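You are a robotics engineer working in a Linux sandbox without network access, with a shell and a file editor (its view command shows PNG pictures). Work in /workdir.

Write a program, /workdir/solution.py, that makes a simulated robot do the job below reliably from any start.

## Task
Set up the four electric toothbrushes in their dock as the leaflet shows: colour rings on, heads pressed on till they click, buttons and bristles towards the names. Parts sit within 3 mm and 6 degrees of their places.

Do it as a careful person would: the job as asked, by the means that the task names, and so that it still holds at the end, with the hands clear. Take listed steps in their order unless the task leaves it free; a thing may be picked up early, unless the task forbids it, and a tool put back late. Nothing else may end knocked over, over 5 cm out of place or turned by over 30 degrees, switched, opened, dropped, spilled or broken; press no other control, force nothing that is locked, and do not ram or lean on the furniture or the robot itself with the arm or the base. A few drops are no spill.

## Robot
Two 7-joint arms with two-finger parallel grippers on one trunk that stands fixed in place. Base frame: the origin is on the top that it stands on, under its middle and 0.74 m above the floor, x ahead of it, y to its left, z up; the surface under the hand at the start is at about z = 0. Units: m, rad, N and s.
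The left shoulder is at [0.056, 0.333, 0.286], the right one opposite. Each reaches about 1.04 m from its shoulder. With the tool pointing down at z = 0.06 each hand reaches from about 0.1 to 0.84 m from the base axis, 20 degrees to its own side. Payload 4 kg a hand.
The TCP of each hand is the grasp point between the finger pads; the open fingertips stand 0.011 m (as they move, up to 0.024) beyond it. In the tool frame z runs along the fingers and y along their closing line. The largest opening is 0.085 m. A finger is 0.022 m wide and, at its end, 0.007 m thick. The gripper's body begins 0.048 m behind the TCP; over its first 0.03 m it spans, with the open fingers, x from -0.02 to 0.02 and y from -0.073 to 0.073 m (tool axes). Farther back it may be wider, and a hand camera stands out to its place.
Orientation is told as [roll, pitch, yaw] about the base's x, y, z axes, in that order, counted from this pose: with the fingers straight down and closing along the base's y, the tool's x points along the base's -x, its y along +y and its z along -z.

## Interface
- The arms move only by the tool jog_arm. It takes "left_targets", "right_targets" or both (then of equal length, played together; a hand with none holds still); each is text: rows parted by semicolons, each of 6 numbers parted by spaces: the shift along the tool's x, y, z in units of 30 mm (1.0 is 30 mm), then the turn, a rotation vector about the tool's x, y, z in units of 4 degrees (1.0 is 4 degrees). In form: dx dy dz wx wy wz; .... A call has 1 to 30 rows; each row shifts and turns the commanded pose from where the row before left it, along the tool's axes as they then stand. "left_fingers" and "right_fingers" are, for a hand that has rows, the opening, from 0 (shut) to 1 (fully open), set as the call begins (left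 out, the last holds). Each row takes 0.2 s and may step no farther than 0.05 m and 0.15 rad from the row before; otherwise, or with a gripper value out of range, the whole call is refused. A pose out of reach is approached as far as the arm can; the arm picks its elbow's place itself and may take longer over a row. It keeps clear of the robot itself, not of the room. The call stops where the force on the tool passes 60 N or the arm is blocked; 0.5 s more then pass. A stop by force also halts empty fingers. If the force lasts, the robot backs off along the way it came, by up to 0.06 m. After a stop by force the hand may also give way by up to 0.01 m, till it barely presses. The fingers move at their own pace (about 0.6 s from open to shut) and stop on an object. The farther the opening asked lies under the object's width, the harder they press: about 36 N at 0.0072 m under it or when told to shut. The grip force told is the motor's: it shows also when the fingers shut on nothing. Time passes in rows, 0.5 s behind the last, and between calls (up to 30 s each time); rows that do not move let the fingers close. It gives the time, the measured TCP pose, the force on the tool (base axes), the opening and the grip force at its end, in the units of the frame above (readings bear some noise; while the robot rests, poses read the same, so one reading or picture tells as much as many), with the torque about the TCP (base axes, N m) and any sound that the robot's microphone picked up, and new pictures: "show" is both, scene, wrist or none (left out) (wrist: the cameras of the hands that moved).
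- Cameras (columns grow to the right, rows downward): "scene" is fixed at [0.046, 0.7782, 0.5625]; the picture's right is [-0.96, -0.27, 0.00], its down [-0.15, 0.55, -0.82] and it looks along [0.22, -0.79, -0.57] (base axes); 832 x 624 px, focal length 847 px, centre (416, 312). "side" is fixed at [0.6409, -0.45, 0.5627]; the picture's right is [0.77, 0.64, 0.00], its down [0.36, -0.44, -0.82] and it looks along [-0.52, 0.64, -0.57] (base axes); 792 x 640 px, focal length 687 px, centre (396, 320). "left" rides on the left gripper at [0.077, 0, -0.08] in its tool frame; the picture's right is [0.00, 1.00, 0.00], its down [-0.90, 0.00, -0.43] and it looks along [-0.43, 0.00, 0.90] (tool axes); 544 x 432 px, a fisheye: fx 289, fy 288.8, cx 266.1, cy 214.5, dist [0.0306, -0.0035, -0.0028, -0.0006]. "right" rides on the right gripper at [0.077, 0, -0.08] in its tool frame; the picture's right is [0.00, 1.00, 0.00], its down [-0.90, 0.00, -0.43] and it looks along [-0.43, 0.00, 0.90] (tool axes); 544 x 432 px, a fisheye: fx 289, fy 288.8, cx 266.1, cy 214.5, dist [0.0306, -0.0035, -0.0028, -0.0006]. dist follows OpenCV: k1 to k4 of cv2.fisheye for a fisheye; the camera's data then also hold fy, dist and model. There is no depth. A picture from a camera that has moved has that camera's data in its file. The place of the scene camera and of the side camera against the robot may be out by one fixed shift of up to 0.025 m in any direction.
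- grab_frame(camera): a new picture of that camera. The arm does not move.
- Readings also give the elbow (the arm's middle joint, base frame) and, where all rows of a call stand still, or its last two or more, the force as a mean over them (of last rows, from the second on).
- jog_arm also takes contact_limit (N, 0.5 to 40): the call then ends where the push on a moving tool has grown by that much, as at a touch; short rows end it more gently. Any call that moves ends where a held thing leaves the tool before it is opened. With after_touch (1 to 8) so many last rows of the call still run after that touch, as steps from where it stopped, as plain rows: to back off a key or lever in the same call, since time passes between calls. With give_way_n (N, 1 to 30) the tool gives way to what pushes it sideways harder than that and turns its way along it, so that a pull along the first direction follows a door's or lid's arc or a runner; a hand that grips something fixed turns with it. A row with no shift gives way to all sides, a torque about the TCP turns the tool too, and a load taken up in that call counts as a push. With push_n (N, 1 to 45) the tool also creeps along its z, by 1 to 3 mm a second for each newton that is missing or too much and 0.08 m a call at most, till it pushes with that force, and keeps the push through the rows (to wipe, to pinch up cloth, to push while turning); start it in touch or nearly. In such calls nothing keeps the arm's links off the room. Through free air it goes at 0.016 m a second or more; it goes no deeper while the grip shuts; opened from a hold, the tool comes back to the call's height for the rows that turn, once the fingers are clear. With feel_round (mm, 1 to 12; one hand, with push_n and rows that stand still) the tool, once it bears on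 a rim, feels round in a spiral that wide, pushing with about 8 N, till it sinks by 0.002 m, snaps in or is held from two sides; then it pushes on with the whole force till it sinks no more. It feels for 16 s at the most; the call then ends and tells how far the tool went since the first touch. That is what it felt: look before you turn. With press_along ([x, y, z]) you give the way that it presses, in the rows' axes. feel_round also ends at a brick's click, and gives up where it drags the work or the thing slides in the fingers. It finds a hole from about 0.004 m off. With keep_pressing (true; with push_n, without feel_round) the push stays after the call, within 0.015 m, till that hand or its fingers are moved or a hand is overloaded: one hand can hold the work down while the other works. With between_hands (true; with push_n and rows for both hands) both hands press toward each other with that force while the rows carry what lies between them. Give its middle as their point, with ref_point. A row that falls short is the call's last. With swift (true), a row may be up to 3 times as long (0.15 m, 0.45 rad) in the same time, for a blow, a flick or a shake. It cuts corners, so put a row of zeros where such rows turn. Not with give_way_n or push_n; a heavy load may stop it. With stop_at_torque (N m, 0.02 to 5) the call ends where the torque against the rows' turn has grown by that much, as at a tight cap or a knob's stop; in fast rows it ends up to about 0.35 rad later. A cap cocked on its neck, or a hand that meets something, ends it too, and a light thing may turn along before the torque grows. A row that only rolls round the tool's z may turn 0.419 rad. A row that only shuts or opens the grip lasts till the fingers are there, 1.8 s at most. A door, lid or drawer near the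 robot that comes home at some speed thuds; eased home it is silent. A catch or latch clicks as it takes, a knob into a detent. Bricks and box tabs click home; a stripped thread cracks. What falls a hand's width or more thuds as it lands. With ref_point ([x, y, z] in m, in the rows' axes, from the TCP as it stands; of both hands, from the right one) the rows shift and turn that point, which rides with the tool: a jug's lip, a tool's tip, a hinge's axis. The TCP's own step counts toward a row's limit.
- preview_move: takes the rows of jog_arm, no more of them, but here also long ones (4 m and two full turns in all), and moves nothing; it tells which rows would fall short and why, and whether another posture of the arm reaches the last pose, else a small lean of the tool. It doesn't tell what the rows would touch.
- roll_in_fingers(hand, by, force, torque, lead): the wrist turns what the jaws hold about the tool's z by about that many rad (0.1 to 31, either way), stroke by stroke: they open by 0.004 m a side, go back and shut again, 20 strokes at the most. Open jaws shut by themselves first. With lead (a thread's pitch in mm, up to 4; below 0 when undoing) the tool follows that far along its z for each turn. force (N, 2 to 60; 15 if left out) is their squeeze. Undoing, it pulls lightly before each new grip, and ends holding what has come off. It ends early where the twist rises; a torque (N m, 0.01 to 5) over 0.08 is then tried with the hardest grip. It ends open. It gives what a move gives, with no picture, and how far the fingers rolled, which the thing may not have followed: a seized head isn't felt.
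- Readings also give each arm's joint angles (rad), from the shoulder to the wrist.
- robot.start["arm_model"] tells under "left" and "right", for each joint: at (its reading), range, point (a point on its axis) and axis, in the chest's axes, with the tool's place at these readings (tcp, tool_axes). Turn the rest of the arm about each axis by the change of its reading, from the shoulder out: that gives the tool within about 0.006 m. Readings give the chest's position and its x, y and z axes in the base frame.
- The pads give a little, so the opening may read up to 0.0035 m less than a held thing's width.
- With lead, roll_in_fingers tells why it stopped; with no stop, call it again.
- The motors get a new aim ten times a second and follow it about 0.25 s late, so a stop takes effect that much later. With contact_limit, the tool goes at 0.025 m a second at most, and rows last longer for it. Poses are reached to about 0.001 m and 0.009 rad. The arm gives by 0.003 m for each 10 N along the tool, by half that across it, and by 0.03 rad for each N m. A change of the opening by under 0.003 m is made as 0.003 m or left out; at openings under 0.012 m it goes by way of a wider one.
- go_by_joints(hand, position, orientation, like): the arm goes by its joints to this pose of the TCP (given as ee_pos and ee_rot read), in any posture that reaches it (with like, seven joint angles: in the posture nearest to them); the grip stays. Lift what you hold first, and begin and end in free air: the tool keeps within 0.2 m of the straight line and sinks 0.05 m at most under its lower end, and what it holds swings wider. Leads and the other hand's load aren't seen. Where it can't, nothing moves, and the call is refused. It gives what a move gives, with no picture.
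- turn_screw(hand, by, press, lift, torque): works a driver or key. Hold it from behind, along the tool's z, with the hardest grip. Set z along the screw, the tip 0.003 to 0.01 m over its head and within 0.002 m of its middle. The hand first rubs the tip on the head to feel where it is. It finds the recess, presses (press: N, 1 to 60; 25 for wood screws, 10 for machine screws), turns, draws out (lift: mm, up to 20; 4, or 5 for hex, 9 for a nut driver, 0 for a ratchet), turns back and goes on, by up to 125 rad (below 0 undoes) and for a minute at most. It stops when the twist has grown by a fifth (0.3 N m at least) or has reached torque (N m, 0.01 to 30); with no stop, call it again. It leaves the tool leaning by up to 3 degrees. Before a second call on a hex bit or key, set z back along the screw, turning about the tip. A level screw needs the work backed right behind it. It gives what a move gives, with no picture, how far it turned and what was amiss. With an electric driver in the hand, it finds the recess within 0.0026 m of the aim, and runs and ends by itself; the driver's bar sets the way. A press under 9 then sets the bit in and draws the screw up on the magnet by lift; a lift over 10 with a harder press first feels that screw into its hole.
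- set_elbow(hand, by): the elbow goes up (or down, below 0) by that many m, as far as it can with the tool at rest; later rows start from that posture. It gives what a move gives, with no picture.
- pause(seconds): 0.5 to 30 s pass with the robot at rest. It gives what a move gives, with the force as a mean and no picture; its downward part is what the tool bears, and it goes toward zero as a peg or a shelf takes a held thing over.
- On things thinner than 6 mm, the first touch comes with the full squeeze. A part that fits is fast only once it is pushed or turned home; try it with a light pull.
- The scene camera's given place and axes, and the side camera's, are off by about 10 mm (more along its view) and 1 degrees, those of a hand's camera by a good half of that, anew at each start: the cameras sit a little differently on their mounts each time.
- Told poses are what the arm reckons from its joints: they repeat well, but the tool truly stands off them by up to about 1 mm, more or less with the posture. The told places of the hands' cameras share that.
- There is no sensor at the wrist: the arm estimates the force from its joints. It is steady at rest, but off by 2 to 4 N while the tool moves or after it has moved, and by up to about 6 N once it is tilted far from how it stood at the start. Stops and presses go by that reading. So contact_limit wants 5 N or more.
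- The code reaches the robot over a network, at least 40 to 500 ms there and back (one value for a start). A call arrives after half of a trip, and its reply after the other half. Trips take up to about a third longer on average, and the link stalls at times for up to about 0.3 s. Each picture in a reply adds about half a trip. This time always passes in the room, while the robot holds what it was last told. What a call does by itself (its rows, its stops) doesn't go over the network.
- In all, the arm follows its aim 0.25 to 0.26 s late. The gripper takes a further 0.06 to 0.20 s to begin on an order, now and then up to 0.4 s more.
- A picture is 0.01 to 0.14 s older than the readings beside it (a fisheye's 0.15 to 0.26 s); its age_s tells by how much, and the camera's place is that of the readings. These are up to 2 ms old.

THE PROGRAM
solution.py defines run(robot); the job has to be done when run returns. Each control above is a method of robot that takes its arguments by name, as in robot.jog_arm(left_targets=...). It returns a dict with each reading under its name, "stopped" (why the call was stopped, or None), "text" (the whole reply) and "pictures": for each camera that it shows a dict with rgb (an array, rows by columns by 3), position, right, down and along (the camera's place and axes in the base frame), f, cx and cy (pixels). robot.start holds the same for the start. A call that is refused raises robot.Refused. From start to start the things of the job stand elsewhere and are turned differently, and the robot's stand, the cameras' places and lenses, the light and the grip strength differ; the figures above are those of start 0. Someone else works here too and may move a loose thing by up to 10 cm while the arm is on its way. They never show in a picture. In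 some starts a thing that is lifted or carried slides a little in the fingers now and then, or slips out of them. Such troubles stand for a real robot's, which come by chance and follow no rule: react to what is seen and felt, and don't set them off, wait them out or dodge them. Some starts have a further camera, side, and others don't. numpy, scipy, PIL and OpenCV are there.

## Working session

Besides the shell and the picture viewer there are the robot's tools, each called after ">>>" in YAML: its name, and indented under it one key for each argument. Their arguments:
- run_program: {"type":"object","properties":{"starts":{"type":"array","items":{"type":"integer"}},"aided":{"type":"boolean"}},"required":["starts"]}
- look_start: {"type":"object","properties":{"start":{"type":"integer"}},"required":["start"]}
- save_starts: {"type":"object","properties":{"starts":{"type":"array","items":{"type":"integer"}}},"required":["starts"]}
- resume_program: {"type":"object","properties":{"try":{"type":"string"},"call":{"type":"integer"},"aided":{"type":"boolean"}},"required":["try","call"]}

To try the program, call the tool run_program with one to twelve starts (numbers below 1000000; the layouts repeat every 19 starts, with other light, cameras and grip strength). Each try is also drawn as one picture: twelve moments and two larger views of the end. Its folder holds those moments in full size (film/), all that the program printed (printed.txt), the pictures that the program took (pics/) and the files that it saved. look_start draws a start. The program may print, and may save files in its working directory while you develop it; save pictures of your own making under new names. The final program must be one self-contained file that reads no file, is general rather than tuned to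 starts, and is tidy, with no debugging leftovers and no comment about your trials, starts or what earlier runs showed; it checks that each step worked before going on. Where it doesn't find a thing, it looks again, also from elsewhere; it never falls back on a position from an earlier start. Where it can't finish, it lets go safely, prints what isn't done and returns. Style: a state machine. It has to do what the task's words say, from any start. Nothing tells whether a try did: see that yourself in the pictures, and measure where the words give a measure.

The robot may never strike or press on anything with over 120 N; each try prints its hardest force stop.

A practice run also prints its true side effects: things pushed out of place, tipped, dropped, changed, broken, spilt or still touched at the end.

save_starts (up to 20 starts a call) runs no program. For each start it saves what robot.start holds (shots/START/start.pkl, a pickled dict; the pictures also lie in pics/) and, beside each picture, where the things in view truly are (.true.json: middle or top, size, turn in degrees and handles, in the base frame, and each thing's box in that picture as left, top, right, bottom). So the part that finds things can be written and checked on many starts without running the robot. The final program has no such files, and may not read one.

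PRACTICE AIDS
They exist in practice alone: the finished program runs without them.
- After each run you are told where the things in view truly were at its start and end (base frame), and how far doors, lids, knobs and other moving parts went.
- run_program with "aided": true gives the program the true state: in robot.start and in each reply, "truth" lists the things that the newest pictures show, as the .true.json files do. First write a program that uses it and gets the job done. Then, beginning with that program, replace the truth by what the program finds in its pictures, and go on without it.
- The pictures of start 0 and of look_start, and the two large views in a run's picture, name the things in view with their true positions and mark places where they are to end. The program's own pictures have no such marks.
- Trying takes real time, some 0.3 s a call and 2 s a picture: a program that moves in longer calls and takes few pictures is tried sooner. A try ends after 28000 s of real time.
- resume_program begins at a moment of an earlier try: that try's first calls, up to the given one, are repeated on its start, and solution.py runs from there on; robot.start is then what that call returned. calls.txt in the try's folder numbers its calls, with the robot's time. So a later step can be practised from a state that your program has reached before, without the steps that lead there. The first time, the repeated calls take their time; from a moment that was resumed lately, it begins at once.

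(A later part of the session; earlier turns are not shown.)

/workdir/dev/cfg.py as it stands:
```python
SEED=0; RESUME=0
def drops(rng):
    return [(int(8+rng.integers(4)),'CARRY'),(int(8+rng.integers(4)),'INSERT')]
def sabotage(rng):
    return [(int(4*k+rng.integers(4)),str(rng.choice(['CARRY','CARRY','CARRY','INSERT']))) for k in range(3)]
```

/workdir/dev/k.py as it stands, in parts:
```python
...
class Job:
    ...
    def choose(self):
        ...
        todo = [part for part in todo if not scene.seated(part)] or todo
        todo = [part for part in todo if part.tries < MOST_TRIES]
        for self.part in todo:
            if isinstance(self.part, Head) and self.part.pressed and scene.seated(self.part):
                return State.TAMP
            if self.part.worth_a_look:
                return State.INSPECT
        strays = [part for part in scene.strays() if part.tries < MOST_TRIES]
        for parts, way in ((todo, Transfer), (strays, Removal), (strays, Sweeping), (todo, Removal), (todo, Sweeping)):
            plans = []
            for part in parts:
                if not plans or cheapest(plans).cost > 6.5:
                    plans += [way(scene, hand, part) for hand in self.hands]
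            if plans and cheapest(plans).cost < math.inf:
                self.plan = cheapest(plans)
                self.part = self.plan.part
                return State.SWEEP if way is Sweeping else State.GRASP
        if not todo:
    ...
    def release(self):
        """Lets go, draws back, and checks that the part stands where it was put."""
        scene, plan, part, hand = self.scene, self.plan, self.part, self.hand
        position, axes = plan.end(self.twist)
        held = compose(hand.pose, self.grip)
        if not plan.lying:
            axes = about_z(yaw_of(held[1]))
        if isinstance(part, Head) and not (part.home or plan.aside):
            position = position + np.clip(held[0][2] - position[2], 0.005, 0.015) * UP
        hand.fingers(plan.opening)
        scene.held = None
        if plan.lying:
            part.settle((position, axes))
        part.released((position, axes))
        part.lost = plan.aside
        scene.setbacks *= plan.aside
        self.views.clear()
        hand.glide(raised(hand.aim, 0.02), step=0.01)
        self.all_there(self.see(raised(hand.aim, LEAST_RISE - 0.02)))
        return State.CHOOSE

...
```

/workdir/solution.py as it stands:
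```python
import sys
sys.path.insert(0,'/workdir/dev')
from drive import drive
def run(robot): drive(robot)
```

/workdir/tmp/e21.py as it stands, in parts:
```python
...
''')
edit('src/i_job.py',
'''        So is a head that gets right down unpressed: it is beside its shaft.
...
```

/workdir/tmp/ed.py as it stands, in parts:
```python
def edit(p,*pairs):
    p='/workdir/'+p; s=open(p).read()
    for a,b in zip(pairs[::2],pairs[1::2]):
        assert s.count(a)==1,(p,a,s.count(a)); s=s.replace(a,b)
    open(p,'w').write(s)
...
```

```bash
cd /workdir/tmp && export OPENBLAS_NUM_THREADS=1 && cat > e24.py <<'E'
from ed import *
edit('src/i_job.py',
'''        for parts, way in ((todo, Transfer), (strays, Removal), (strays, Sweeping), (todo, Removal), (todo, Sweeping)):
''','''        stubborn = [part for part in todo if not part.upright and scene.setbacks % 4 == 3]
        for parts, way in ((stubborn, Removal), (todo, Transfer), (strays, Removal), (strays, Sweeping),
                           (todo, Removal), (todo, Sweeping)):
''',"        scene.setbacks *= plan.aside\n","        scene.setbacks = scene.setbacks + 1 if plan.aside else 0\n")
E
python3 e24.py && cd .. && cat src/*.py > dev/k.py && cat src/d_view.py src/f_find.py; sed -n 1,95p src/e_fit.py; cat dev/harness.py
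```

```text
# ---------------------------------------------------------------- pictures

# Each colour as its hue, the leeway in hue (both in degrees), and its ranges of saturation and lightness.
COLOURS = {
    "table": (-38, 15, 0.19, 0.65, -1.4, 1.0),
    "wood": (-72, 24, 0.11, 0.45, 0.25, 9),
    "white": (0, 999, -1, 0.19, 0.10, 9),
    "black": (0, 999, -1, 0.24, -9, -0.1),
    "pink": (20, 18, 0.16, 9, -0.6, 9),
    "green": (-138, 28, 0.22, 9, -1.0, 9),
    "red": (-10, 14, 0.48, 9, -1.4, 0.7),
    "purple": (50, 20, 0.24, 9, -1.0, 0.9),
    "yellow": (-77, 17, 0.36, 9, -0.9, 1.0),
    "blue": (120, 26, 0.16, 9, -1.0, 0.75),
    "bristle": (158, 22, 0.17, 9, -0.9, 9),
}
# Weights under which the change in tint from a handle's body to its grey panel sums to more than 1.
PANEL_STEPS = {"black": (0, 0, 2.4), "white": (0, 0, -5.9), "pink": (-7.8, -2.9, 0), "green": (5.3, 4.8, 0)}
TABLE_TINT = np.array([0.27, -0.21, 0.0])


def ramp(value, width):
    return np.clip(0.5 + value / width, 0, 1)


def likeness(tints, colour):
    """How well each tint matches the colour, from 0 to 1."""
    hue, leeway, palest, fullest, darkest, lightest = COLOURS[colour]
    red, blue, light = np.moveaxis(tints, -1, 0)
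    saturation = np.hypot(red, blue)
    off = np.abs(np.degrees(wrap(np.arctan2(blue, red) - math.radians(hue))))
    return (ramp(leeway - off, 8) * ramp(saturation - palest, 0.08) * ramp(fullest - saturation, 0.08)
            * ramp(light - darkest, 0.3) * ramp(lightest - light, 0.3))


class View:
    """One picture of a hand's camera, with the place that it was taken from."""

    def __init__(self, picture, hand):
        self.hand = hand
        self.rgb = np.asarray(picture["rgb"])
        self.opening = hand.opening
        self.focal = np.array([picture["f"], picture.get("fy", picture["f"])])
        self.centre = np.array([picture["cx"], picture["cy"]])
        self.bend = np.append(np.asarray(picture["dist"], float)[::-1], 1.0)
        axes = turn(turn_of(np.array([picture["right"], picture["down"], picture["along"]]).T @ CAMERA_AXES.T))
        self.tool = picture["position"] - axes @ CAMERA_PLACE, axes
        self.size = np.array(self.rgb.shape[1::-1])
        self.light = cv2.GaussianBlur((self.rgb / np.float32(255)) ** 2.2, (0, 0), 0.7)
        self.gripper = Space()
        for middle, half in hand_boxes(hand.opening):
            self.gripper.add_box(self.tool[0] + axes @ middle, axes, half)
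        self.lattice = grid(np.arange(0.0, self.size[1], 4), np.arange(0.0, self.size[0], 4))[:, ::-1]
        self.screens = self.depth = self.tones = None

    @property
    def place(self):
        shift, spin = self.hand.mount
        return self.tool[0] + self.tool[1] @ (OPEN_TIP + shift + spin @ (CAMERA_PLACE - OPEN_TIP))

    @property
    def axes(self):
        return self.tool[1] @ self.hand.mount[1] @ CAMERA_AXES

    def project(self, points):
        local = (points - self.place) @ self.axes
        aside = length(local[..., :2]) + 1e-12
        angle = np.minimum(np.arctan2(aside, local[..., 2]), 1.6)
        bent = angle * np.polyval(self.bend, angle ** 2)
        return self.centre + self.focal * local[..., :2] * (bent / aside)[..., None]

    def rays(self, pixels):
        flat = (pixels - self.centre) / self.focal
        angle = bent = length(flat) + 1e-12
        for _ in range(5):
            angle = bent / np.polyval(self.bend, angle ** 2)
        local = np.concatenate([flat * (np.sin(angle) / bent)[..., None], np.cos(angle)[..., None]], -1)
        return local @ self.axes.T

    def shows(self, pixels, margin):
        within = (pixels > margin).all(-1) & (pixels < self.size - 1 - margin).all(-1)
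        return within & (length((pixels - self.centre) / self.focal) < 1.08)

    def on_level(self, pixels, height):
        """Where the pixels' rays meet the level plane at that height."""
        rays = self.rays(pixels)
        return self.place + rays * ((height - self.place[2]) / np.minimum(rays[..., 2:], -0.02))

    @staticmethod
    def sample(image, pixels):
        """The image's values at the pixels, zero outside of it."""
        flat = pixels.reshape(-1, 2).astype(np.float32)
        padded = np.concatenate([flat, np.zeros((1024 - len(flat) % 1024, 2), np.float32)]).reshape(-1, 1024, 2)
        values = cv2.remap(image, padded, None, cv2.INTER_LINEAR).reshape((-1,) + image.shape[2:])
        return values[:len(flat)].reshape(pixels.shape[:-1] + image.shape[2:])

    def screen(self, space):
        """Notes what stands in the camera's way, besides its own gripper."""
        depth = Space(space, self.gripper).depth(self.place, self.rays(self.lattice))
        depth = np.where(self.shows(self.lattice, -1), np.minimum(depth, 3.0), 0).astype(np.float32)
        self.depth = cv2.erode(depth.reshape(math.ceil(self.size[1] / 4), -1), np.ones((3, 3)))
        self.screens = space
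        if self.tones is None:
            self.tones = self._tones()

    def past(self, space):
        """The same picture, with more things in the camera's way."""
        view = copy.copy(self)
        view.screen(Space(self.screens, space))
        return view

    def _tones(self):
        """Red and blue against green, and lightness, with the table as the reference for the light's cast and strength.

        Highlights are bleached, and have less of the cast.
        """
        logs = np.log(cv2.GaussianBlur(self.rgb.astype(np.float32), (0, 0), 0.7) + 8)
        tint = np.dstack([logs[..., 0] - logs[..., 1], logs[..., 2] - logs[..., 1], logs.mean(-1)])
        spots = self.on_level(self.lattice, 0.0)
        values = tint[::4, ::4].reshape(-1, 3)[self.sees(spots) & (length(spots - WORKPLACE) < 0.45)]
        brown = values[(values[:, 0] > 0.17) & (values[:, 1] < -0.1) & (np.abs(values[:, :2].sum(1)) < 0.22)]
        if len(brown) > 300:
            self.hand.table_tint = np.median(brown, 0)
        unbleached = np.where([True, True, False], np.clip(2 * (5.55 - tint[..., 2:]), 0, 1), 1)
        return (tint - unbleached * (self.hand.table_tint - TABLE_TINT)).astype(np.float32)

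    def sees(self, points):
        return self.sample(self.depth, self.project(points) / 4) > length(points - self.place)

    def tints(self, points):
        return self.sample(self.tones, self.project(points))



# ---------------------------------------------------------------- finding things

CELL = 0.005
CELLS = grid(np.arange(-60, 200) * CELL, np.arange(-200, 200) * CELL, [0.0]).reshape(260, 400, 3)
FLAT = (0.01, 0.01, 0.0003, 0.002, 0.002, 0.1)


def cell_of(points):
    """The row and column of the cell under each point."""
    index = np.rint((points[..., :2] - CELLS[0, 0, :2]) / CELL).astype(int)
    return tuple(np.moveaxis(np.clip(index, 0, np.array(CELLS.shape[:2]) - 1), -1, 0))


def top_view(views, colour, height):
    """For each cell, the share of the pictures that show that colour there, and how many show it at all."""
    points = CELLS + height * UP
    total, count = np.zeros((2,) + CELLS.shape[:2], np.float32)
    for view in views:
        seen = view.sees(points)
        total[seen] += likeness(view.tints(points[seen]), colour)
        count += seen
    return (total + 0.02) / (count + 0.1), count


def match(zones, span, count):
    """The poses on the table at which each zone (image, x from, x to, y from, y to) lies best on its image."""
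    half = int(max(max(map(abs, bounds)) for _, *bounds in zones) * 1.2 / CELL) + 2
    offsets = grid(*[np.arange(-half, half + 1) * CELL] * 2, [0.0]).reshape(2 * half + 1, -1, 3)
    best, yaws = np.zeros((2,) + CELLS.shape[:2])
    for yaw in np.arange(0, span, math.radians(5)):
        x, y, _ = np.moveaxis(offsets @ about_z(yaw), -1, 0)
        score = 1.0
        for image, left, right, near, far in zones:
            kernel = ((x >= left) & (x <= right) & (y >= near) & (y <= far)).astype(np.float32)
            score = score * cv2.filter2D(image, -1, kernel / kernel.sum(), borderType=cv2.BORDER_CONSTANT)
        yaws[score > best] = yaw
        best = np.maximum(best, score)
    poses, least = [], max(0.01, 0.2 * best.max())
    while len(poses) < count and best.max() > least:
        cell = np.unravel_index(best.argmax(), best.shape)
        poses.append((CELLS[cell], about_z(yaws[cell])))
        best[length(CELLS - CELLS[cell]) < 0.06] = 0
    return poses


def best_fit(outline, poses, views, reach, cover, least):
    """The pose of a thing on the table that the edges bear out best, if they do so well enough."""
    fits = [Fit(outline, pose, views, FLAT, reach, cover) for pose in poses]
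    fits = [fit for fit in fits if fit.support > least and fit.count > 30]
    return max(fits, key=lambda fit: fit.support).pose if fits else None


def find_slabs(views, colour, half, height):
    """Where there may be a flat block of that colour with table round it; poses are known but for a half turn."""
    inside, table = top_view(views, colour, height)[0], top_view(views, "table", height)[0]
    around = (0.25 + 0.75 * table) * (1 - 0.6 * inside)
    x, y = half
    return match([(inside, 0.012 - x, 0, 0.007 - y, y - 0.007), (inside, 0, x - 0.012, 0.007 - y, y - 0.007),
                  (around, -x, x, y + 0.006, y + 0.02), (around, -x, x, -y - 0.02, -y - 0.006),
                  (around, x + 0.005, x + 0.02, -y, y), (around, -x - 0.02, -x - 0.005, -y, y)], math.pi, 4)


def find_dock(views, cover, calibrating=False):
    for pose in find_slabs(views, "white", DOCK_HALF, DOCK_TOP):
        if calibrating:
            pose = calibrate(views, dock_body_outline, pose, 14)
        else:
            pose = Fit(dock_body_outline, pose, views, FLAT, 10, cover).pose
        pose = best_fit(dock_outline, [pose, (pose[0], pose[1] @ about_z(math.pi))], views, 3, cover, 0.4)
        if pose:
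            return calibrate(views, dock_outline, pose, 3) if calibrating else pose
    return None


def find_holder(views, cover):
    return best_fit(holder_outline, find_slabs(views, "wood", HOLDER_HALF, HOLDER_TOP), views, 6, cover, 0.35)


def find_leaflet(views, cover):
    paper, table = top_view(views, "white", 0.0)[0], 0.1 + 0.9 * top_view(views, "table", 0.0)[0]
    x = LEAFLET_HALF
    zones = [(paper, 0.01 - x, -x / 2, 0.006, 0.06), (paper, x / 2, x - 0.01, 0.006, 0.06),
             (table, -x, 0, -0.02, -0.005), (table, 0, x, -0.02, -0.005),
             (table, x + 0.01, x + 0.04, -0.02, 0.02), (table, -x - 0.04, -x - 0.01, -0.02, 0.02)]
    return best_fit(leaflet_outline, match(zones, 2 * math.pi, 1), views, 12, cover, 0.3)


def find_wall(table, leaflet):
    """The table's straight edge behind the leaflet: the way towards it, and its distance from the origin."""
    ways = apply(about_z(np.radians(np.arange(-30.0, 31))), leaflet[1][:, 1])
    reach = CELLS[table][::3] @ ways.T
    far = np.percentile(reach, 99.8, axis=0)
    best = (reach > far - 0.04).sum(0).argmax()
    return ways[best], far[best]


def disc(radius):
    return cv2.getStructuringElement(cv2.MORPH_ELLIPSE, (2 * round(radius / CELL) + 1,) * 2)


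def largest_patch(mask):
    labels, _ = ndimage.label(cv2.morphologyEx(mask.astype(np.uint8), cv2.MORPH_OPEN, disc(0.01)))
    return labels == 1 + np.bincount(labels.ravel(), minlength=2)[1:].argmax()


def hull_of(mask):
    corners = cv2.convexHull(cv2.findNonZero(mask.astype(np.uint8)))
    return cv2.fillConvexPoly(np.zeros(mask.shape, np.uint8), corners, 1) > 0


# ---------------------------------------------------------------- fitting shapes to edges
#
# An outline is a table with one row per edge point, in the thing's own frame: the point, the direction
# across the edge as seen from the eye, and the shade (1: darker outside, -1: brighter outside, 0: either).

def crease(eye, points, along, outward, shade):
    """The outline of an edge that is fixed on the thing."""
    across = unit(np.cross(along, points - eye))
    across *= np.sign((across * outward).sum(-1))[:, None]
    return np.column_stack([points, across, np.full(len(points), shade)])


def rim(eye, middle, radius, shade=0, count=32, facing=UP):
    """The edge round a cylinder's end, as far as the cylinder itself does not hide it."""
    spokes = circle(count) @ frame_along(facing).T
    points = middle + radius * spokes
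    seen = (((eye - points) * spokes).sum(-1) > 0) | ((eye - middle) @ facing > 0)
    return crease(eye, points, np.cross(facing, spokes), spokes, shade)[seen]


def line(eye, start, end, outward, shade=0, count=20):
    return crease(eye, np.linspace(start, end, count), np.subtract(end, start), outward, shade)


def flanks(eye, profile, heights, shade=0):
    """The silhouette of a turned body whose profile is given as rows of height and radius."""
    levels, radii = np.transpose(profile)
    radius = np.interp(heights, levels, radii)
    slope = (np.interp(heights + 0.001, levels, radii) - np.interp(heights - 0.001, levels, radii)) / 0.002
    cosine = (radius + slope * (eye[2] - heights)) / max(length(eye[:2]), 1e-6)
    seen = np.abs(cosine) < 0.97
    angle = math.atan2(eye[1], eye[0]) + np.outer([1, -1], np.arccos(cosine[seen])).ravel()
    radius, slope, heights = (np.tile(values[seen], 2) for values in (radius, slope, heights))
    across = unit(np.column_stack([np.cos(angle), np.sin(angle), -slope]))
    shades = np.full(len(angle), shade)
    return np.column_stack([radius * np.cos(angle), radius * np.sin(angle), heights, across, shades])


class Edges:
    """The edges that one picture shows near a thing's outline."""

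    def __init__(self, view, outline, pose, reach, cover):
        position, axes = pose
        table = outline((view.place - position) @ axes)
        points, across = position + table[:, :3] @ axes.T, table[:, 3:6] @ axes.T
        pixels = view.project(points)
        seen = view.shows(pixels, 4)
        if outline is not finger_outline:
            seen &= ~view.gripper.hides(view.place, points + 0.001 * across)
        if cover:
            seen &= ~cover.hides(view.place, points)
        points, across, pixels, shade = points[seen], across[seen], pixels[seen], table[seen, 6]
        normal = (view.project(points + 1e-4 * across) - pixels) / 1e-4
        self.view, self.points, self.pixels, self.normal = view, points, pixels, unit(normal)
        self.gain = across * length(normal)[:, None]
        self.offset, self.strength = self._search(shade, reach)
        self.found = self.strength > 0.45

    def _search(self, shade, reach):
        steps = np.arange(-reach - 1, reach + 1.01, 0.25)
        colours = self.view.sample(self.view.light, self.pixels[:, None] + self.normal[:, None] * steps[:, None])
        fall = colours[:, :-4] - colours[:, 4:]
        strength = np.where(shade[:, None] == 0, length(fall), shade[:, None] * fall.sum(-1) / math.sqrt(3))
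        left, middle, right, steps = strength[:, :-2], strength[:, 1:-1], strength[:, 2:], steps[3:-3]
        brightness = colours[:, 3:-3].mean(-1) + 0.004
        peaks = np.where((middle >= left) & (middle > right), middle, 0) * 7 / brightness ** 0.75
        best = (np.sqrt(np.abs(peaks)) * np.sign(peaks) * np.exp(-0.5 * (steps / reach) ** 2)).argmax(1)
        left, middle, right, peak = (values[np.arange(len(best)), best] for values in (left, middle, right, peaks))
        return steps[best] + 0.125 * (left - right) / np.minimum(left - 2 * middle + right, -1e-6), peak

    def weights(self):
        """How much each point's edge counts; points that crowd on one pixel count as one."""
        crowd = (length(self.pixels[:, None] - self.pixels) < 1).sum(1)
        return np.sqrt(np.maximum(self.strength, 0)) / crowd

    def pose_columns(self, pivot, frame):
        """How the outline moves in the picture as the thing shifts and turns along the frame's axes."""
        return np.column_stack([self.gain @ frame, np.cross(self.points - pivot, self.gain) @ frame])


def solve(columns, offsets, spread, gone, scale):
    """The robust least squares step, under a prior of that spread from which the estimate has gone so far."""
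    step = np.zeros(len(spread))
    for width in (4 * scale, 2 * scale, scale, scale, scale):
        weight = 1 / (1 + ((offsets - columns @ step) / width) ** 2) ** 2
        information = columns.T @ (columns * weight[:, None]) + np.diag(spread ** -2.0)
        step = np.linalg.solve(information, columns.T @ (weight * offsets) - gone / spread ** 2)
    return step, information


class Fit:
    """A thing's pose, refined on the edges in some pictures.

import pickle, time, copy
class Tap:
    """Logs calls and replies (dev only)."""
    def __init__(s,robot):
        s._r=robot; s.start=robot.start; s.Refused=robot.Refused; s.truth=robot.start.get('truth'); s._f=open('tap.pkl','wb'); s.n=0; s.spent={}
        s._put('start',{},robot.start)
    def _put(s,name,kw,o):
        if isinstance(o,dict):
            o=dict(o); o['pictures']={c:{k:v for k,v in p.items() if k!='rgb'} for c,p in o.get('pictures',{}).items()}
        pickle.dump((s.n,name,kw,o),s._f); s._f.flush()
    def __getattr__(s,name):
        def f(**kw):
            s.n+=1; t=time.time()
            try: o=getattr(s._r,name)(**kw)
            except s._r.Refused as e: s._put(name,kw,str(e)); raise
            k=name+('+pic' if o.get('pictures') else ''); a=s.spent.setdefault(k,[0,0]); a[0]+=1; a[1]=round(a[1]+time.time()-t,1)
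            if o.get('pictures') and 'truth' in o: s.truth=o['truth']
            s._put(name,kw,o); return o
        return f
```

```bash
cd /workdir && cat src/*.py > solution.py && awk 'length>120{print FILENAME": "FNR}' solution.py; python3 -m pyflakes solution.py 2>&1 | head; python3 -c "import solution" && wc solution.py && rm -rf src_bak6 && cp -r src src_bak6 && sed -i 's/^    return \[(int(8.*/    return []/' dev/cfg.py && cat dev/cfg.py; df -h /workdir | tail -1; du -sh runs
```

```text
python3.13: No module named pyflakes
  2455  14498 122669 solution.py
SEED=0; RESUME=0
def drops(rng):
    return []
def sabotage(rng):
    return [(int(4*k+rng.integers(4)),str(rng.choice(['CARRY','CARRY','CARRY','INSERT']))) for k in range(3)]
/dev/vda        252G  3.1G   79G   4% /
807M	runs
```

>>> run_program:
  starts: [82,83,84,85,86,87,88,89,90,91]

```text
start 82: the program ran to its end; ended at 1182 s after 490 calls; force stops 0; side effects: none; picture: runs/030_start82/film.png
truly, at the start (base frame, m): toothbrush dock middle [0.34, -0.245, 0.017], turned -5.0 degrees; black toothbrush handle middle [0.07, -0.205, 0.085], turned -48.0 degrees; red brush ring middle [0.627, -0.555, 0.004], turned 86.0 degrees; white toothbrush handle middle [0.177, -0.137, 0.085], turned -81.0 degrees; purple brush ring middle [0.305, -0.457, 0.004], turned 141.0 degrees; pink toothbrush handle middle [0.131, -0.195, 0.085], turned 18.0 degrees; yellow brush ring middle [0.388, -0.47, 0.004], turned -143.0 degrees; green toothbrush handle middle [0.072, -0.057, 0.085], turned -25.0 degrees; blue brush ring middle [0.563, -0.338, 0.004], turned -145.0 degrees; fresh brush head middle [0.452, -0.427, 0.05], turned -22.0 degrees; fresh brush head middle [0.489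, -0.442, 0.05], turned -22.0 degrees; fresh brush head middle [0.527, -0.456, 0.05], turned -22.0 degrees; fresh brush head middle [0.564, -0.471, 0.05], turned -22.0 degrees; leaflet middle [0.566, -0.069, 0.133], turned -56.0 degrees; brush head holder middle [0.509, -0.447, 0.014], turned -22.0 degrees
truly, at the end (base frame, m): toothbrush dock middle [0.34, -0.245, 0.017], turned -5.0 degrees; black toothbrush handle middle [0.251, -0.229, 0.105], turned -4.0 degrees; red brush ring middle [0.251, -0.229, 0.164], turned -115.0 degrees; white toothbrush handle middle [0.312, -0.234, 0.105], turned -4.0 degrees; purple brush ring middle [0.311, -0.234, 0.164], turned -164.0 degrees; pink toothbrush handle middle [0.371, -0.239, 0.105], turned -6.0 degrees; yellow brush ring middle [0.371, -0.239, 0.164], turned -89.0 degrees; green toothbrush handle middle [0.431, -0.244, 0.105], turned -4.0 degrees; blue brush ring middle [0.431, -0.244, 0.164], turned -134.0 degrees; fresh brush head middle [0.251, -0.231, 0.207], turned -5.0 degrees; fresh brush head middle [0.311, -0.236, 0.206], turned -7.0 degrees; fresh brush head middle [0.431, -0.246, 0.207], turned -5.0 degrees; fresh brush head middle [0.371, -0.241, 0.208], turned -4.0 degrees
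Trouble in INSERT: the green handle does not go in
Trouble in GRASP: stopped in row 4 (right hand): the held thing left the tool; the commanded pose is now the measured one
All four toothbrushes are set up.

start 83: the program ran to its end; ended at 1872 s after 599 calls; force stops 0; side effects: none; picture: runs/030_start83/film.png
truly, at the start (base frame, m): toothbrush dock middle [0.249, 0.211, 0.017], turned 10.0 degrees; black toothbrush handle middle [0.16, 0.37, 0.085], turned -59.0 degrees; red brush ring middle [0.314, 0.053, 0.004], turned -110.0 degrees; white toothbrush handle middle [0.298, 0.354, 0.085], turned -130.0 degrees; purple brush ring middle [0.146, -0.171, 0.004], turned -13.0 degrees; pink toothbrush handle middle [0.226, 0.376, 0.085], turned -74.0 degrees; yellow brush ring middle [0.207, 0.033, 0.004], turned 12.0 degrees; green toothbrush handle middle [0.182, 0.315, 0.085], turned -111.0 degrees; blue brush ring middle [0.254, 0.094, 0.004], turned 63.0 degrees; fresh brush head middle [0.25, -0.068, 0.05], turned -87.0 degrees; fresh brush head middle [0.252, -0.108, 0.05], turned -87.0 degrees; fresh brush head middle [0.254, -0.147, 0.05], turned -87.0 degrees; fresh brush head middle [0.256, -0.187, 0.05], turned -87.0 degrees; leaflet middle [0.558, 0.15, 0.133], turned -94.0 degrees; brush head holder middle [0.255, -0.127, 0.014], turned -87.0 degrees
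truly, at the end (base frame, m): toothbrush dock middle [0.249, 0.211, 0.017], turned 10.0 degrees; black toothbrush handle middle [0.158, 0.204, 0.105], turned 10.0 degrees; red brush ring middle [0.158, 0.205, 0.164], turned -41.0 degrees; white toothbrush handle middle [0.219, 0.214, 0.105], turned 9.0 degrees; purple brush ring middle [0.218, 0.214, 0.164], turned 131.0 degrees; pink toothbrush handle middle [0.277, 0.224, 0.105], turned 10.0 degrees; yellow brush ring middle [0.277, 0.224, 0.164], turned 53.0 degrees; green toothbrush handle middle [0.337, 0.233, 0.105], turned 10.0 degrees; blue brush ring middle [0.337, 0.233, 0.164], turned 129.0 degrees; fresh brush head middle [0.219, 0.212, 0.206], turned 8.0 degrees; fresh brush head middle [0.278, 0.222, 0.207], turned 8.0 degrees; fresh brush head middle [0.159, 0.202, 0.206], turned 8.0 degrees; fresh brush head middle [0.337, 0.231, 0.207], turned 10.0 degrees
truly, parts that move: ninth socket switch turns from -7 (shut) to 7 (open) degrees: -7 at the start, -7 to -7 on the way, -7 at the end
Trouble in GRASP: something is not where it was
All four toothbrushes are set up.

start 84: the program ran to its end; ended at 724 s after 363 calls; force stops 0; side effects: none; picture: runs/030_start84/film.png
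truly, at the start (base frame, m): toothbrush dock middle [0.291, -0.187, 0.017], turned 28.0 degrees; black toothbrush handle middle [0.04, -0.111, 0.085], turned -4.0 degrees; red brush ring middle [0.466, -0.577, 0.004], turned 125.0 degrees; white toothbrush handle middle [0.246, -0.042, 0.085], turned -98.0 degrees; purple brush ring middle [0.544, -0.46, 0.004], turned 135.0 degrees; pink toothbrush handle middle [0.116, -0.257, 0.085], turned -44.0 degrees; yellow brush ring middle [0.597, -0.529, 0.004], turned 76.0 degrees; green toothbrush handle middle [0.104, -0.051, 0.085], turned -77.0 degrees; blue brush ring middle [0.404, -0.594, 0.004], turned 172.0 degrees; fresh brush head middle [0.506, -0.214, 0.05], turned -51.0 degrees; fresh brush head middle [0.531, -0.245, 0.05], turned -51.0 degrees; fresh brush head middle [0.557, -0.276, 0.05], turned -51.0 degrees; fresh brush head middle [0.582, -0.306, 0.05], turned -51.0 degrees; leaflet middle [0.547, 0.003, 0.133], turned -47.0 degrees; brush head holder middle [0.545, -0.259, 0.014], turned -51.0 degrees
truly, at the end (base frame, m): toothbrush dock middle [0.291, -0.187, 0.017], turned 28.0 degrees; black toothbrush handle middle [0.208, -0.223, 0.105], turned 28.0 degrees; red brush ring middle [0.208, -0.222, 0.164], turned -86.0 degrees; white toothbrush handle middle [0.261, -0.195, 0.105], turned 29.0 degrees; purple brush ring middle [0.261, -0.194, 0.164], turned -93.0 degrees; pink toothbrush handle middle [0.315, -0.165, 0.105], turned 29.0 degrees; yellow brush ring middle [0.315, -0.166, 0.164], turned 164.0 degrees; green toothbrush handle middle [0.367, -0.138, 0.105], turned 29.0 degrees; blue brush ring middle [0.367, -0.138, 0.164], turned -99.0 degrees; fresh brush head middle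 [0.209, -0.224, 0.207], turned 28.0 degrees; fresh brush head middle [0.316, -0.167, 0.207], turned 26.0 degrees; fresh brush head middle [0.368, -0.14, 0.207], turned 28.0 degrees; fresh brush head middle [0.262, -0.196, 0.207], turned 26.0 degrees
All four toothbrushes are set up.

start 85: the program ran to its end; ended at 733 s after 361 calls; force stops 0; side effects: none; picture: runs/030_start85/film.png
truly, at the start (base frame, m): toothbrush dock middle [0.318, -0.093, 0.017], turned 30.0 degrees; black toothbrush handle middle [0.114, 0.137, 0.085], turned -86.0 degrees; red brush ring middle [0.163, -0.258, 0.004], turned 88.0 degrees; white toothbrush handle middle [0.328, 0.15, 0.085], turned -119.0 degrees; purple brush ring middle [0.224, 0.109, 0.004], turned 168.0 degrees; pink toothbrush handle middle [0.107, 0.082, 0.085], turned -26.0 degrees; yellow brush ring middle [0.4, -0.225, 0.004], turned 132.0 degrees; green toothbrush handle middle [0.224, 0.205, 0.085], turned -106.0 degrees; blue brush ring middle [0.352, -0.308, 0.004], turned -89.0 degrees; fresh brush head middle [0.288, -0.241, 0.05], turned -89.0 degrees; fresh brush head middle [0.289, -0.281, 0.05], turned -89.0 degrees; fresh brush head middle [0.289, -0.321, 0.05], turned -89.0 degrees; fresh brush head middle [0.29, -0.361, 0.05], turned -89.0 degrees; leaflet middle [0.582, -0.132, 0.133], turned -86.0 degrees; brush head holder middle [0.291, -0.301, 0.014], turned -89.0 degrees; snake plant middle [0.645, -0.59, 0.25], turned -90.0 degrees
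truly, at the end (base frame, m): toothbrush dock middle [0.318, -0.093, 0.017], turned 30.0 degrees; black toothbrush handle middle [0.236, -0.132, 0.105], turned 31.0 degrees; red brush ring middle [0.236, -0.132, 0.164], turned 89.0 degrees; white toothbrush handle middle [0.288, -0.102, 0.105], turned 30.0 degrees; purple brush ring middle [0.288, -0.102, 0.164], turned -87.0 degrees; pink toothbrush handle middle [0.339, -0.072, 0.105], turned 30.0 degrees; yellow brush ring middle [0.34, -0.071, 0.164], turned 132.0 degrees; green toothbrush handle middle [0.393, -0.041, 0.105], turned 31.0 degrees; blue brush ring middle [0.393, -0.041, 0.164], turned -73.0 degrees; fresh brush head middle [0.237, -0.133, 0.206], turned 29.0 degrees; fresh brush head middle [0.394, -0.043, 0.206], turned 30.0 degrees; fresh brush head middle [0.289, -0.103, 0.207], turned 30.0 degrees; fresh brush head middle [0.34, -0.073, 0.207], turned 30.0 degrees
Trouble in GRASP: something is not where it was
All four toothbrushes are set up.

start 86: the program ran to its end; ended at 1379 s after 696 calls; force stops 0; side effects: none; picture: runs/030_start86/film.png
truly, at the start (base frame, m): toothbrush dock middle [0.208, 0.109, 0.017], turned -88.0 degrees; black toothbrush handle middle [0.299, 0.362, 0.085], turned -45.0 degrees; red brush ring middle [0.056, 0.175, 0.004], turned -2.0 degrees; white toothbrush handle middle [0.255, 0.288, 0.085], turned -83.0 degrees; purple brush ring middle [0.305, 0.156, 0.004], turned -179.0 degrees; pink toothbrush handle middle [0.153, 0.313, 0.085], turned -69.0 degrees; yellow brush ring middle [0.104, -0.033, 0.004], turned 176.0 degrees; green toothbrush handle middle [0.135, 0.397, 0.085], turned -112.0 degrees; blue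 brush ring middle [0.111, 0.102, 0.004], turned 69.0 degrees; fresh brush head middle [0.258, -0.068, 0.05], turned -98.0 degrees; fresh brush head middle [0.252, -0.107, 0.05], turned -98.0 degrees; fresh brush head middle [0.247, -0.147, 0.05], turned -98.0 degrees; fresh brush head middle [0.241, -0.186, 0.05], turned -98.0 degrees; leaflet middle [0.486, 0.12, 0.133], turned -78.0 degrees; brush head holder middle [0.252, -0.127, 0.014], turned -98.0 degrees; ninth socket switch middle [0.759, -0.305, 0.287], turned to -7.0 degrees (shut -7.0, open 7.0)
truly, at the end (base frame, m): toothbrush dock middle [0.208, 0.109, 0.017], turned -88.0 degrees; black toothbrush handle middle [0.214, 0.199, 0.105], turned -89.0 degrees; red brush ring middle [0.213, 0.2, 0.164], turned -1.0 degrees; white toothbrush handle middle [0.215, 0.139, 0.105], turned -90.0 degrees; purple brush ring middle [0.215, 0.139, 0.164], turned -179.0 degrees; pink toothbrush handle middle [0.217, 0.079, 0.105], turned -88.0 degrees; yellow brush ring middle [0.216, 0.078, 0.164], turned -152.0 degrees; green toothbrush handle middle [0.219, 0.02, 0.105], turned -90.0 degrees; blue brush ring middle [0.219, 0.02, 0.164], turned 11.0 degrees; fresh brush head middle [0.215, 0.079, 0.206], turned -89.0 degrees; fresh brush head middle [0.217, 0.02, 0.206], turned -90.0 degrees; fresh brush head middle [0.213, 0.139, 0.207], turned -90.0 degrees; fresh brush head middle [0.212, 0.199, 0.207], turned -89.0 degrees
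truly, parts that move: ninth socket switch turns from -7 (shut) to 7 (open) degrees: -7 at the start, -7 to -7 on the way, -7 at the end
Trouble in INSERT: the white handle does not go in
Trouble in INSERT: the white handle does not go in
Trouble in INSERT: the white handle does not go in
Trouble in INSERT: the white handle does not go in
Trouble in INSERT: the white handle does not go in
All four toothbrushes are set up.

start 87: the program ran to its end; ended at 820 s after 368 calls; force stops 0; side effects: none; picture: runs/030_start87/film.png
truly, at the start (base frame, m): toothbrush dock middle [0.216, 0.009, 0.017], turned 136.0 degrees; black toothbrush handle middle [0.076, 0.214, 0.085], turned -106.0 degrees; red brush ring middle [0.07, -0.182, 0.004], turned 9.0 degrees; white toothbrush handle middle [0.282, 0.181, 0.085], turned -136.0 degrees; purple brush ring middle [0.295, -0.149, 0.004], turned -130.0 degrees; pink toothbrush handle middle [0.198, 0.206, 0.085], turned -65.0 degrees; yellow brush ring middle [0.297, -0.401, 0.004], turned 67.0 degrees; green toothbrush handle middle [0.276, 0.257, 0.085], turned -108.0 degrees; blue brush ring middle [0.321, -0.339, 0.004], turned -176.0 degrees; fresh brush head middle [0.201, -0.157, 0.05], turned -95.0 degrees; fresh brush head middle [0.198, -0.197, 0.05], turned -95.0 degrees; fresh brush head middle [0.195, -0.237, 0.05], turned -95.0 degrees; fresh brush head middle [0.191, -0.277, 0.05], turned -95.0 degrees; leaflet middle [0.49, 0.077, 0.133], turned -91.0 degrees; snake plant middle [0.595, -0.54, 0.25], turned -90.0 degrees; brush head holder middle [0.198, -0.217, 0.014], turned -95.0 degrees
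truly, at the end (base frame, m): toothbrush dock middle [0.216, 0.009, 0.017], turned 136.0 degrees; black toothbrush handle middle [0.275, -0.06, 0.105], turned 137.0 degrees; red brush ring middle [0.274, -0.06, 0.164], turned 56.0 degrees; white toothbrush handle middle [0.232, -0.017, 0.105], turned 135.0 degrees; purple brush ring middle [0.232, -0.017, 0.164], turned -131.0 degrees; pink toothbrush handle middle [0.188, 0.025, 0.105], turned 135.0 degrees; yellow brush ring middle [0.188, 0.025, 0.164], turned -52.0 degrees; green toothbrush handle middle [0.145, 0.066, 0.105], turned 137.0 degrees; blue brush ring middle [0.146, 0.066, 0.164], turned 50.0 degrees; fresh brush head middle [0.276, -0.058, 0.207], turned 137.0 degrees; fresh brush head middle [0.147, 0.067, 0.207], turned 135.0 degrees; fresh brush head middle [0.19, 0.026, 0.207], turned 136.0 degrees; fresh brush head middle [0.233, -0.016, 0.207], turned 134.0 degrees
Trouble in GRASP: something is not where it was
All four toothbrushes are set up.

start 88: the program ran to its end; ended at 692 s after 339 calls; force stops 0; side effects: none; picture: runs/030_start88/film.png
truly, at the start (base frame, m): toothbrush dock middle [0.377, -0.141, 0.017], turned 125.0 degrees; black toothbrush handle middle [0.159, 0.051, 0.085], turned -32.0 degrees; red brush ring middle [0.294, -0.238, 0.004], turned -66.0 degrees; white toothbrush handle middle [0.232, -0.048, 0.085], turned -92.0 degrees; purple brush ring middle [0.201, -0.097, 0.004], turned 84.0 degrees; pink toothbrush handle middle [0.174, -0.161, 0.085], turned 7.0 degrees; yellow brush ring middle [0.198, -0.307, 0.004], turned -37.0 degrees; green toothbrush handle middle [0.111, -0.039, 0.085], turned -27.0 degrees; blue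 brush ring middle [0.574, -0.304, 0.004], turned 88.0 degrees; fresh brush head middle [0.356, -0.412, 0.05], turned -15.0 degrees; fresh brush head middle [0.395, -0.423, 0.05], turned -15.0 degrees; fresh brush head middle [0.433, -0.433, 0.05], turned -15.0 degrees; fresh brush head middle [0.472, -0.444, 0.05], turned -15.0 degrees; leaflet middle [0.55, -0.043, 0.133], turned -44.0 degrees; brush head holder middle [0.415, -0.426, 0.014], turned -15.0 degrees; ninth socket switch middle [0.964, -0.104, 0.287], turned to -7.0 degrees (shut -7.0, open 7.0)
truly, at the end (base frame, m): toothbrush dock middle [0.377, -0.141, 0.017], turned 125.0 degrees; black toothbrush handle middle [0.422, -0.218, 0.105], turned 126.0 degrees; red brush ring middle [0.422, -0.219, 0.164], turned -59.0 degrees; white toothbrush handle middle [0.388, -0.17, 0.105], turned 125.0 degrees; purple brush ring middle [0.388, -0.17, 0.164], turned 91.0 degrees; pink toothbrush handle middle [0.354, -0.121, 0.105], turned 125.0 degrees; yellow brush ring middle [0.354, -0.121, 0.164], turned -17.0 degrees; green toothbrush handle middle [0.319, -0.071, 0.105], turned 125.0 degrees; blue brush ring middle [0.319, -0.072, 0.164], turned 140.0 degrees; fresh brush head middle [0.32, -0.07, 0.206], turned 124.0 degrees; fresh brush head middle [0.39, -0.169, 0.206], turned 127.0 degrees; fresh brush head middle [0.423, -0.217, 0.207], turned 126.0 degrees; fresh brush head middle [0.355, -0.12, 0.207], turned 123.0 degrees
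truly, parts that move: ninth socket switch turns from -7 (shut) to 7 (open) degrees: -7 at the start, -7 to -7 on the way, -7 at the end
All four toothbrushes are set up.

start 89: the program ran to its end; ended at 1111 s after 411 calls; force stops 0; side effects: none; picture: runs/030_start89/film.png
truly, at the start (base frame, m): toothbrush dock middle [0.221, 0.035, 0.017], turned 91.0 degrees; black toothbrush handle middle [0.064, 0.175, 0.085], turned -100.0 degrees; red brush ring middle [0.291, -0.185, 0.004], turned -151.0 degrees; white toothbrush handle middle [0.203, 0.226, 0.085], turned -111.0 degrees; purple brush ring middle [0.135, 0.02, 0.004], turned 147.0 degrees; pink toothbrush handle middle [0.08, 0.227, 0.085], turned -46.0 degrees; yellow brush ring middle [0.202, -0.183, 0.004], turned -136.0 degrees; green toothbrush handle middle [0.193, 0.287, 0.085], turned -125.0 degrees; blue brush ring middle [0.328, 0.031, 0.004], turned -119.0 degrees; fresh brush head middle [0.089, -0.076, 0.05], turned -99.0 degrees; fresh brush head middle [0.083, -0.115, 0.05], turned -99.0 degrees; fresh brush head middle [0.077, -0.155, 0.05], turned -99.0 degrees; fresh brush head middle [0.071, -0.194, 0.05], turned -99.0 degrees; ninth socket switch middle [0.709, -0.355, 0.287], turned to -7.0 degrees (shut -7.0, open 7.0); leaflet middle [0.502, 0.087, 0.133], turned -98.0 degrees; snake plant middle [0.545, -0.49, 0.25], turned -90.0 degrees
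truly, at the end (base frame, m): toothbrush dock middle [0.221, 0.035, 0.017], turned 91.0 degrees; black toothbrush handle middle [0.214, -0.056, 0.105], turned 91.0 degrees; red brush ring middle [0.214, -0.056, 0.164], turned -136.0 degrees; white toothbrush handle middle [0.213, 0.005, 0.105], turned 91.0 degrees; purple brush ring middle [0.213, 0.005, 0.164], turned 133.0 degrees; pink toothbrush handle middle [0.212, 0.064, 0.105], turned 90.0 degrees; yellow brush ring middle [0.212, 0.064, 0.164], turned -117.0 degrees; green toothbrush handle middle [0.211, 0.125, 0.105], turned 91.0 degrees; blue brush ring middle [0.211, 0.126, 0.164], turned -102.0 degrees; fresh brush head middle [0.216, -0.056, 0.207], turned 91.0 degrees; fresh brush head middle [0.215, 0.005, 0.207], turned 93.0 degrees; fresh brush head middle [0.214, 0.064, 0.207], turned 92.0 degrees; fresh brush head middle [0.213, 0.125, 0.207], turned 92.0 degrees
truly, parts that move: ninth socket switch turns from -7 (shut) to 7 (open) degrees: -7 at the start, -7 to -7 on the way, -7 at the end; tenth socket switch turns from -7 (shut) to 7 (open) degrees: 7 at the start, 7 to 7 on the way, 7 at the end
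All four toothbrushes are set up.

start 90: the program ran to its end; ended at 1393 s after 445 calls; force stops 0; side effects: none; picture: runs/030_start90/film.png
truly, at the start (base frame, m): toothbrush dock middle [0.385, -0.272, 0.017], turned -57.0 degrees; black toothbrush handle middle [0.096, -0.209, 0.085], turned 2.0 degrees; red brush ring middle [0.247, -0.288, 0.004], turned -66.0 degrees; white toothbrush handle middle [0.259, -0.116, 0.085], turned -35.0 degrees; purple brush ring middle [0.357, -0.61, 0.004], turned 80.0 degrees; pink toothbrush handle middle [0.167, -0.324, 0.085], turned -3.0 degrees; yellow brush ring middle [0.644, -0.382, 0.004], turned 154.0 degrees; green toothbrush handle middle [0.165, -0.182, 0.085], turned -67.0 degrees; blue brush ring middle [0.297, -0.375, 0.004], turned 79.0 degrees; fresh brush head middle [0.485, -0.448, 0.05], turned -57.0 degrees; fresh brush head middle [0.507, -0.481, 0.05], turned -57.0 degrees; fresh brush head middle [0.529, -0.515, 0.05], turned -57.0 degrees; fresh brush head middle [0.551, -0.548, 0.05], turned -57.0 degrees; leaflet middle [0.633, -0.101, 0.133], turned -58.0 degrees; brush head holder middle [0.52, -0.497, 0.014], turned -57.0 degrees
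truly, at the end (base frame, m): toothbrush dock middle [0.385, -0.272, 0.017], turned -57.0 degrees; black toothbrush handle middle [0.344, -0.192, 0.105], turned -58.0 degrees; red brush ring middle [0.344, -0.192, 0.164], turned -47.0 degrees; white toothbrush handle middle [0.377, -0.243, 0.105], turned -57.0 degrees; purple brush ring middle [0.376, -0.242, 0.164], turned 142.0 degrees; pink toothbrush handle middle [0.408, -0.293, 0.105], turned -58.0 degrees; yellow brush ring middle [0.408, -0.293, 0.164], turned 170.0 degrees; green toothbrush handle middle [0.441, -0.343, 0.105], turned -56.0 degrees; blue brush ring middle [0.441, -0.343, 0.164], turned 22.0 degrees; fresh brush head middle [0.342, -0.193, 0.207], turned -60.0 degrees; fresh brush head middle [0.375, -0.244, 0.208], turned -58.0 degrees; fresh brush head middle [0.406, -0.294, 0.207], turned -57.0 degrees; fresh brush head middle [0.44, -0.344, 0.207], turned -57.0 degrees
truly, parts that move: hobby room window handle turns from 0 (shut) to 90 (open) degrees: 0 at the start, 0 to 0 on the way, 0 at the end
All four toothbrushes are set up.

start 91: the program ran to its end; ended at 705 s after 369 calls; force stops 0; side effects: none; picture: runs/030_start91/film.png
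truly, at the start (base frame, m): toothbrush dock middle [0.222, 0.042, 0.017], turned -112.0 degrees; black toothbrush handle middle [0.241, 0.328, 0.085], turned -68.0 degrees; red brush ring middle [0.132, -0.137, 0.004], turned -132.0 degrees; white toothbrush handle middle [0.375, 0.25, 0.085], turned -105.0 degrees; purple brush ring middle [0.381, -0.08, 0.004], turned -118.0 degrees; pink toothbrush handle middle [0.202, 0.267, 0.085], turned -68.0 degrees; yellow brush ring middle [0.212, -0.313, 0.004], turned 92.0 degrees; green toothbrush handle middle [0.303, 0.301, 0.085], turned -94.0 degrees; blue brush ring middle [0.384, -0.204, 0.004], turned -169.0 degrees; fresh brush head middle [0.263, -0.139, 0.05], turned -102.0 degrees; fresh brush head middle [0.255, -0.179, 0.05], turned -102.0 degrees; fresh brush head middle [0.247, -0.218, 0.05], turned -102.0 degrees; fresh brush head middle [0.239, -0.257, 0.05], turned -102.0 degrees; leaflet middle [0.551, 0.076, 0.133], turned -88.0 degrees; snake plant middle [0.645, -0.49, 0.25], turned -90.0 degrees; brush head holder middle [0.253, -0.199, 0.014], turned -102.0 degrees
truly, at the end (base frame, m): toothbrush dock middle [0.222, 0.042, 0.017], turned -112.0 degrees; black toothbrush handle middle [0.263, 0.122, 0.105], turned -111.0 degrees; red brush ring middle [0.263, 0.122, 0.164], turned -139.0 degrees; white toothbrush handle middle [0.24, 0.067, 0.105], turned -112.0 degrees; purple brush ring middle [0.24, 0.066, 0.164], turned -154.0 degrees; pink toothbrush handle middle [0.219, 0.011, 0.105], turned -112.0 degrees; yellow brush ring middle [0.218, 0.011, 0.164], turned 68.0 degrees; green toothbrush handle middle [0.197, -0.045, 0.105], turned -111.0 degrees; blue brush ring middle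 [0.197, -0.045, 0.164], turned 170.0 degrees; fresh brush head middle [0.261, 0.123, 0.207], turned -110.0 degrees; fresh brush head middle [0.238, 0.067, 0.207], turned -112.0 degrees; fresh brush head middle [0.195, -0.044, 0.207], turned -111.0 degrees; fresh brush head middle [0.217, 0.011, 0.206], turned -110.0 degrees
truly, parts that move: ninth socket switch turns from -7 (shut) to 7 (open) degrees: -7 at the start, -7 to -7 on the way, -7 at the end
All four toothbrushes are set up.
```

View /workdir/runs/030_start86/film.png

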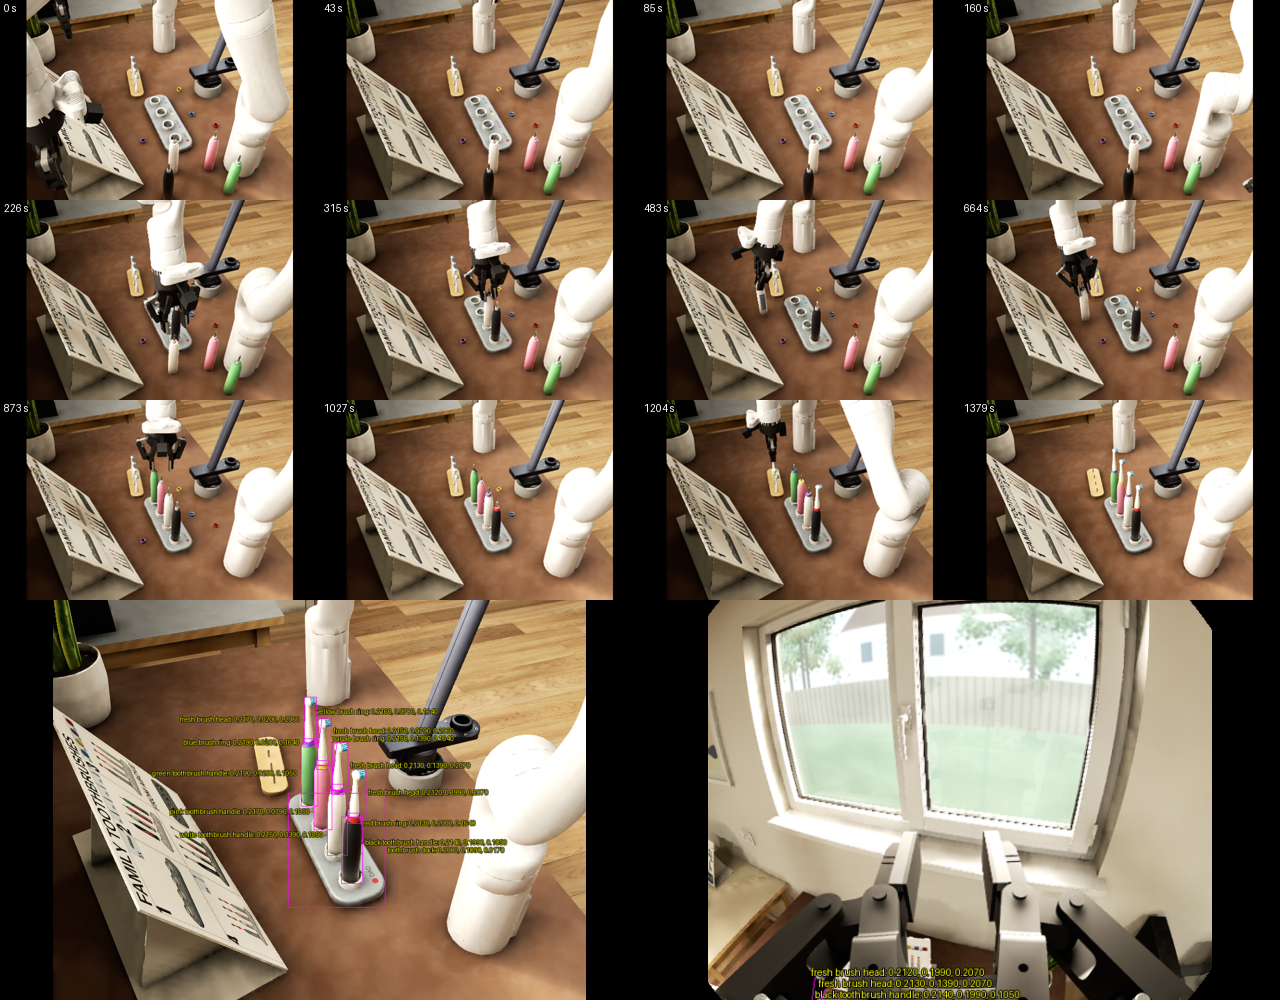

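```bash
cd /workdir && ls runs/030_start86 runs/030_start86/film && sed -n 40,100p runs/030_start86/calls.txt | cut -c1-210
```

```text
runs/030_start86:
calls.txt
film
film.png
pics
printed.txt
solution.py

runs/030_start86/film:
00_0s.png
01_43s.png
02_85s.png
03_160s.png
04_226s.png
05_315s.png
06_483s.png
07_664s.png
08_873s.png
09_1027s.png
10_1204s.png
11_1379s.png
40 168.9 s jog_arm
41 170.1 s jog_arm
42 170.7 s preview_move
43 173.0 s jog_arm
44 174.2 s jog_arm
45 178.7 s jog_arm
46 179.9 s jog_arm
47 181.2 s jog_arm
48 182.6 s jog_arm
49 184.2 s jog_arm
50 186.9 s jog_arm
51 192.7 s go_by_joints
52 193.9 s jog_arm
53 194.5 s preview_move
54 197.2 s jog_arm
55 198.6 s jog_arm
56 201.7 s jog_arm
57 203.1 s jog_arm
58 204.3 s jog_arm
59 206.3 s jog_arm
60 211.2 s go_by_joints
61 214.5 s go_by_joints
62 217.6 s go_by_joints
63 219.9 s go_by_joints
64 222.1 s jog_arm
65 223.3 s jog_arm
66 223.9 s preview_move
67 226.1 s jog_arm
68 227.4 s jog_arm
69 231.8 s jog_arm
70 233.1 s jog_arm
71 234.5 s jog_arm
72 236.4 s jog_arm
73 238.0 s jog_arm
74 240.7 s jog_arm
75 243.6 s go_by_joints
76 244.8 s jog_arm
77 245.4 s preview_move
78 247.9 s jog_arm
79 249.5 s jog_arm
80 251.1 s jog_arm
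81 252.2 s jog_arm
82 253.8 s jog_arm
83 255.3 s jog_arm
84 257.0 s jog_arm
85 258.0 s jog_arm
86 259.6 s jog_arm
87 261.1 s jog_arm
88 262.8 s jog_arm
89 263.9 s jog_arm
90 265.5 s jog_arm
91 266.9 s jog_arm
92 268.6 s jog_arm
93 269.8 s jog_arm
94 271.4 s jog_arm
95 272.9 s jog_arm
96 274.6 s jog_arm
97 275.7 s jog_arm
98 277.3 s jog_arm
99 278.8 s jog_arm
100 280.4 s jog_arm
```

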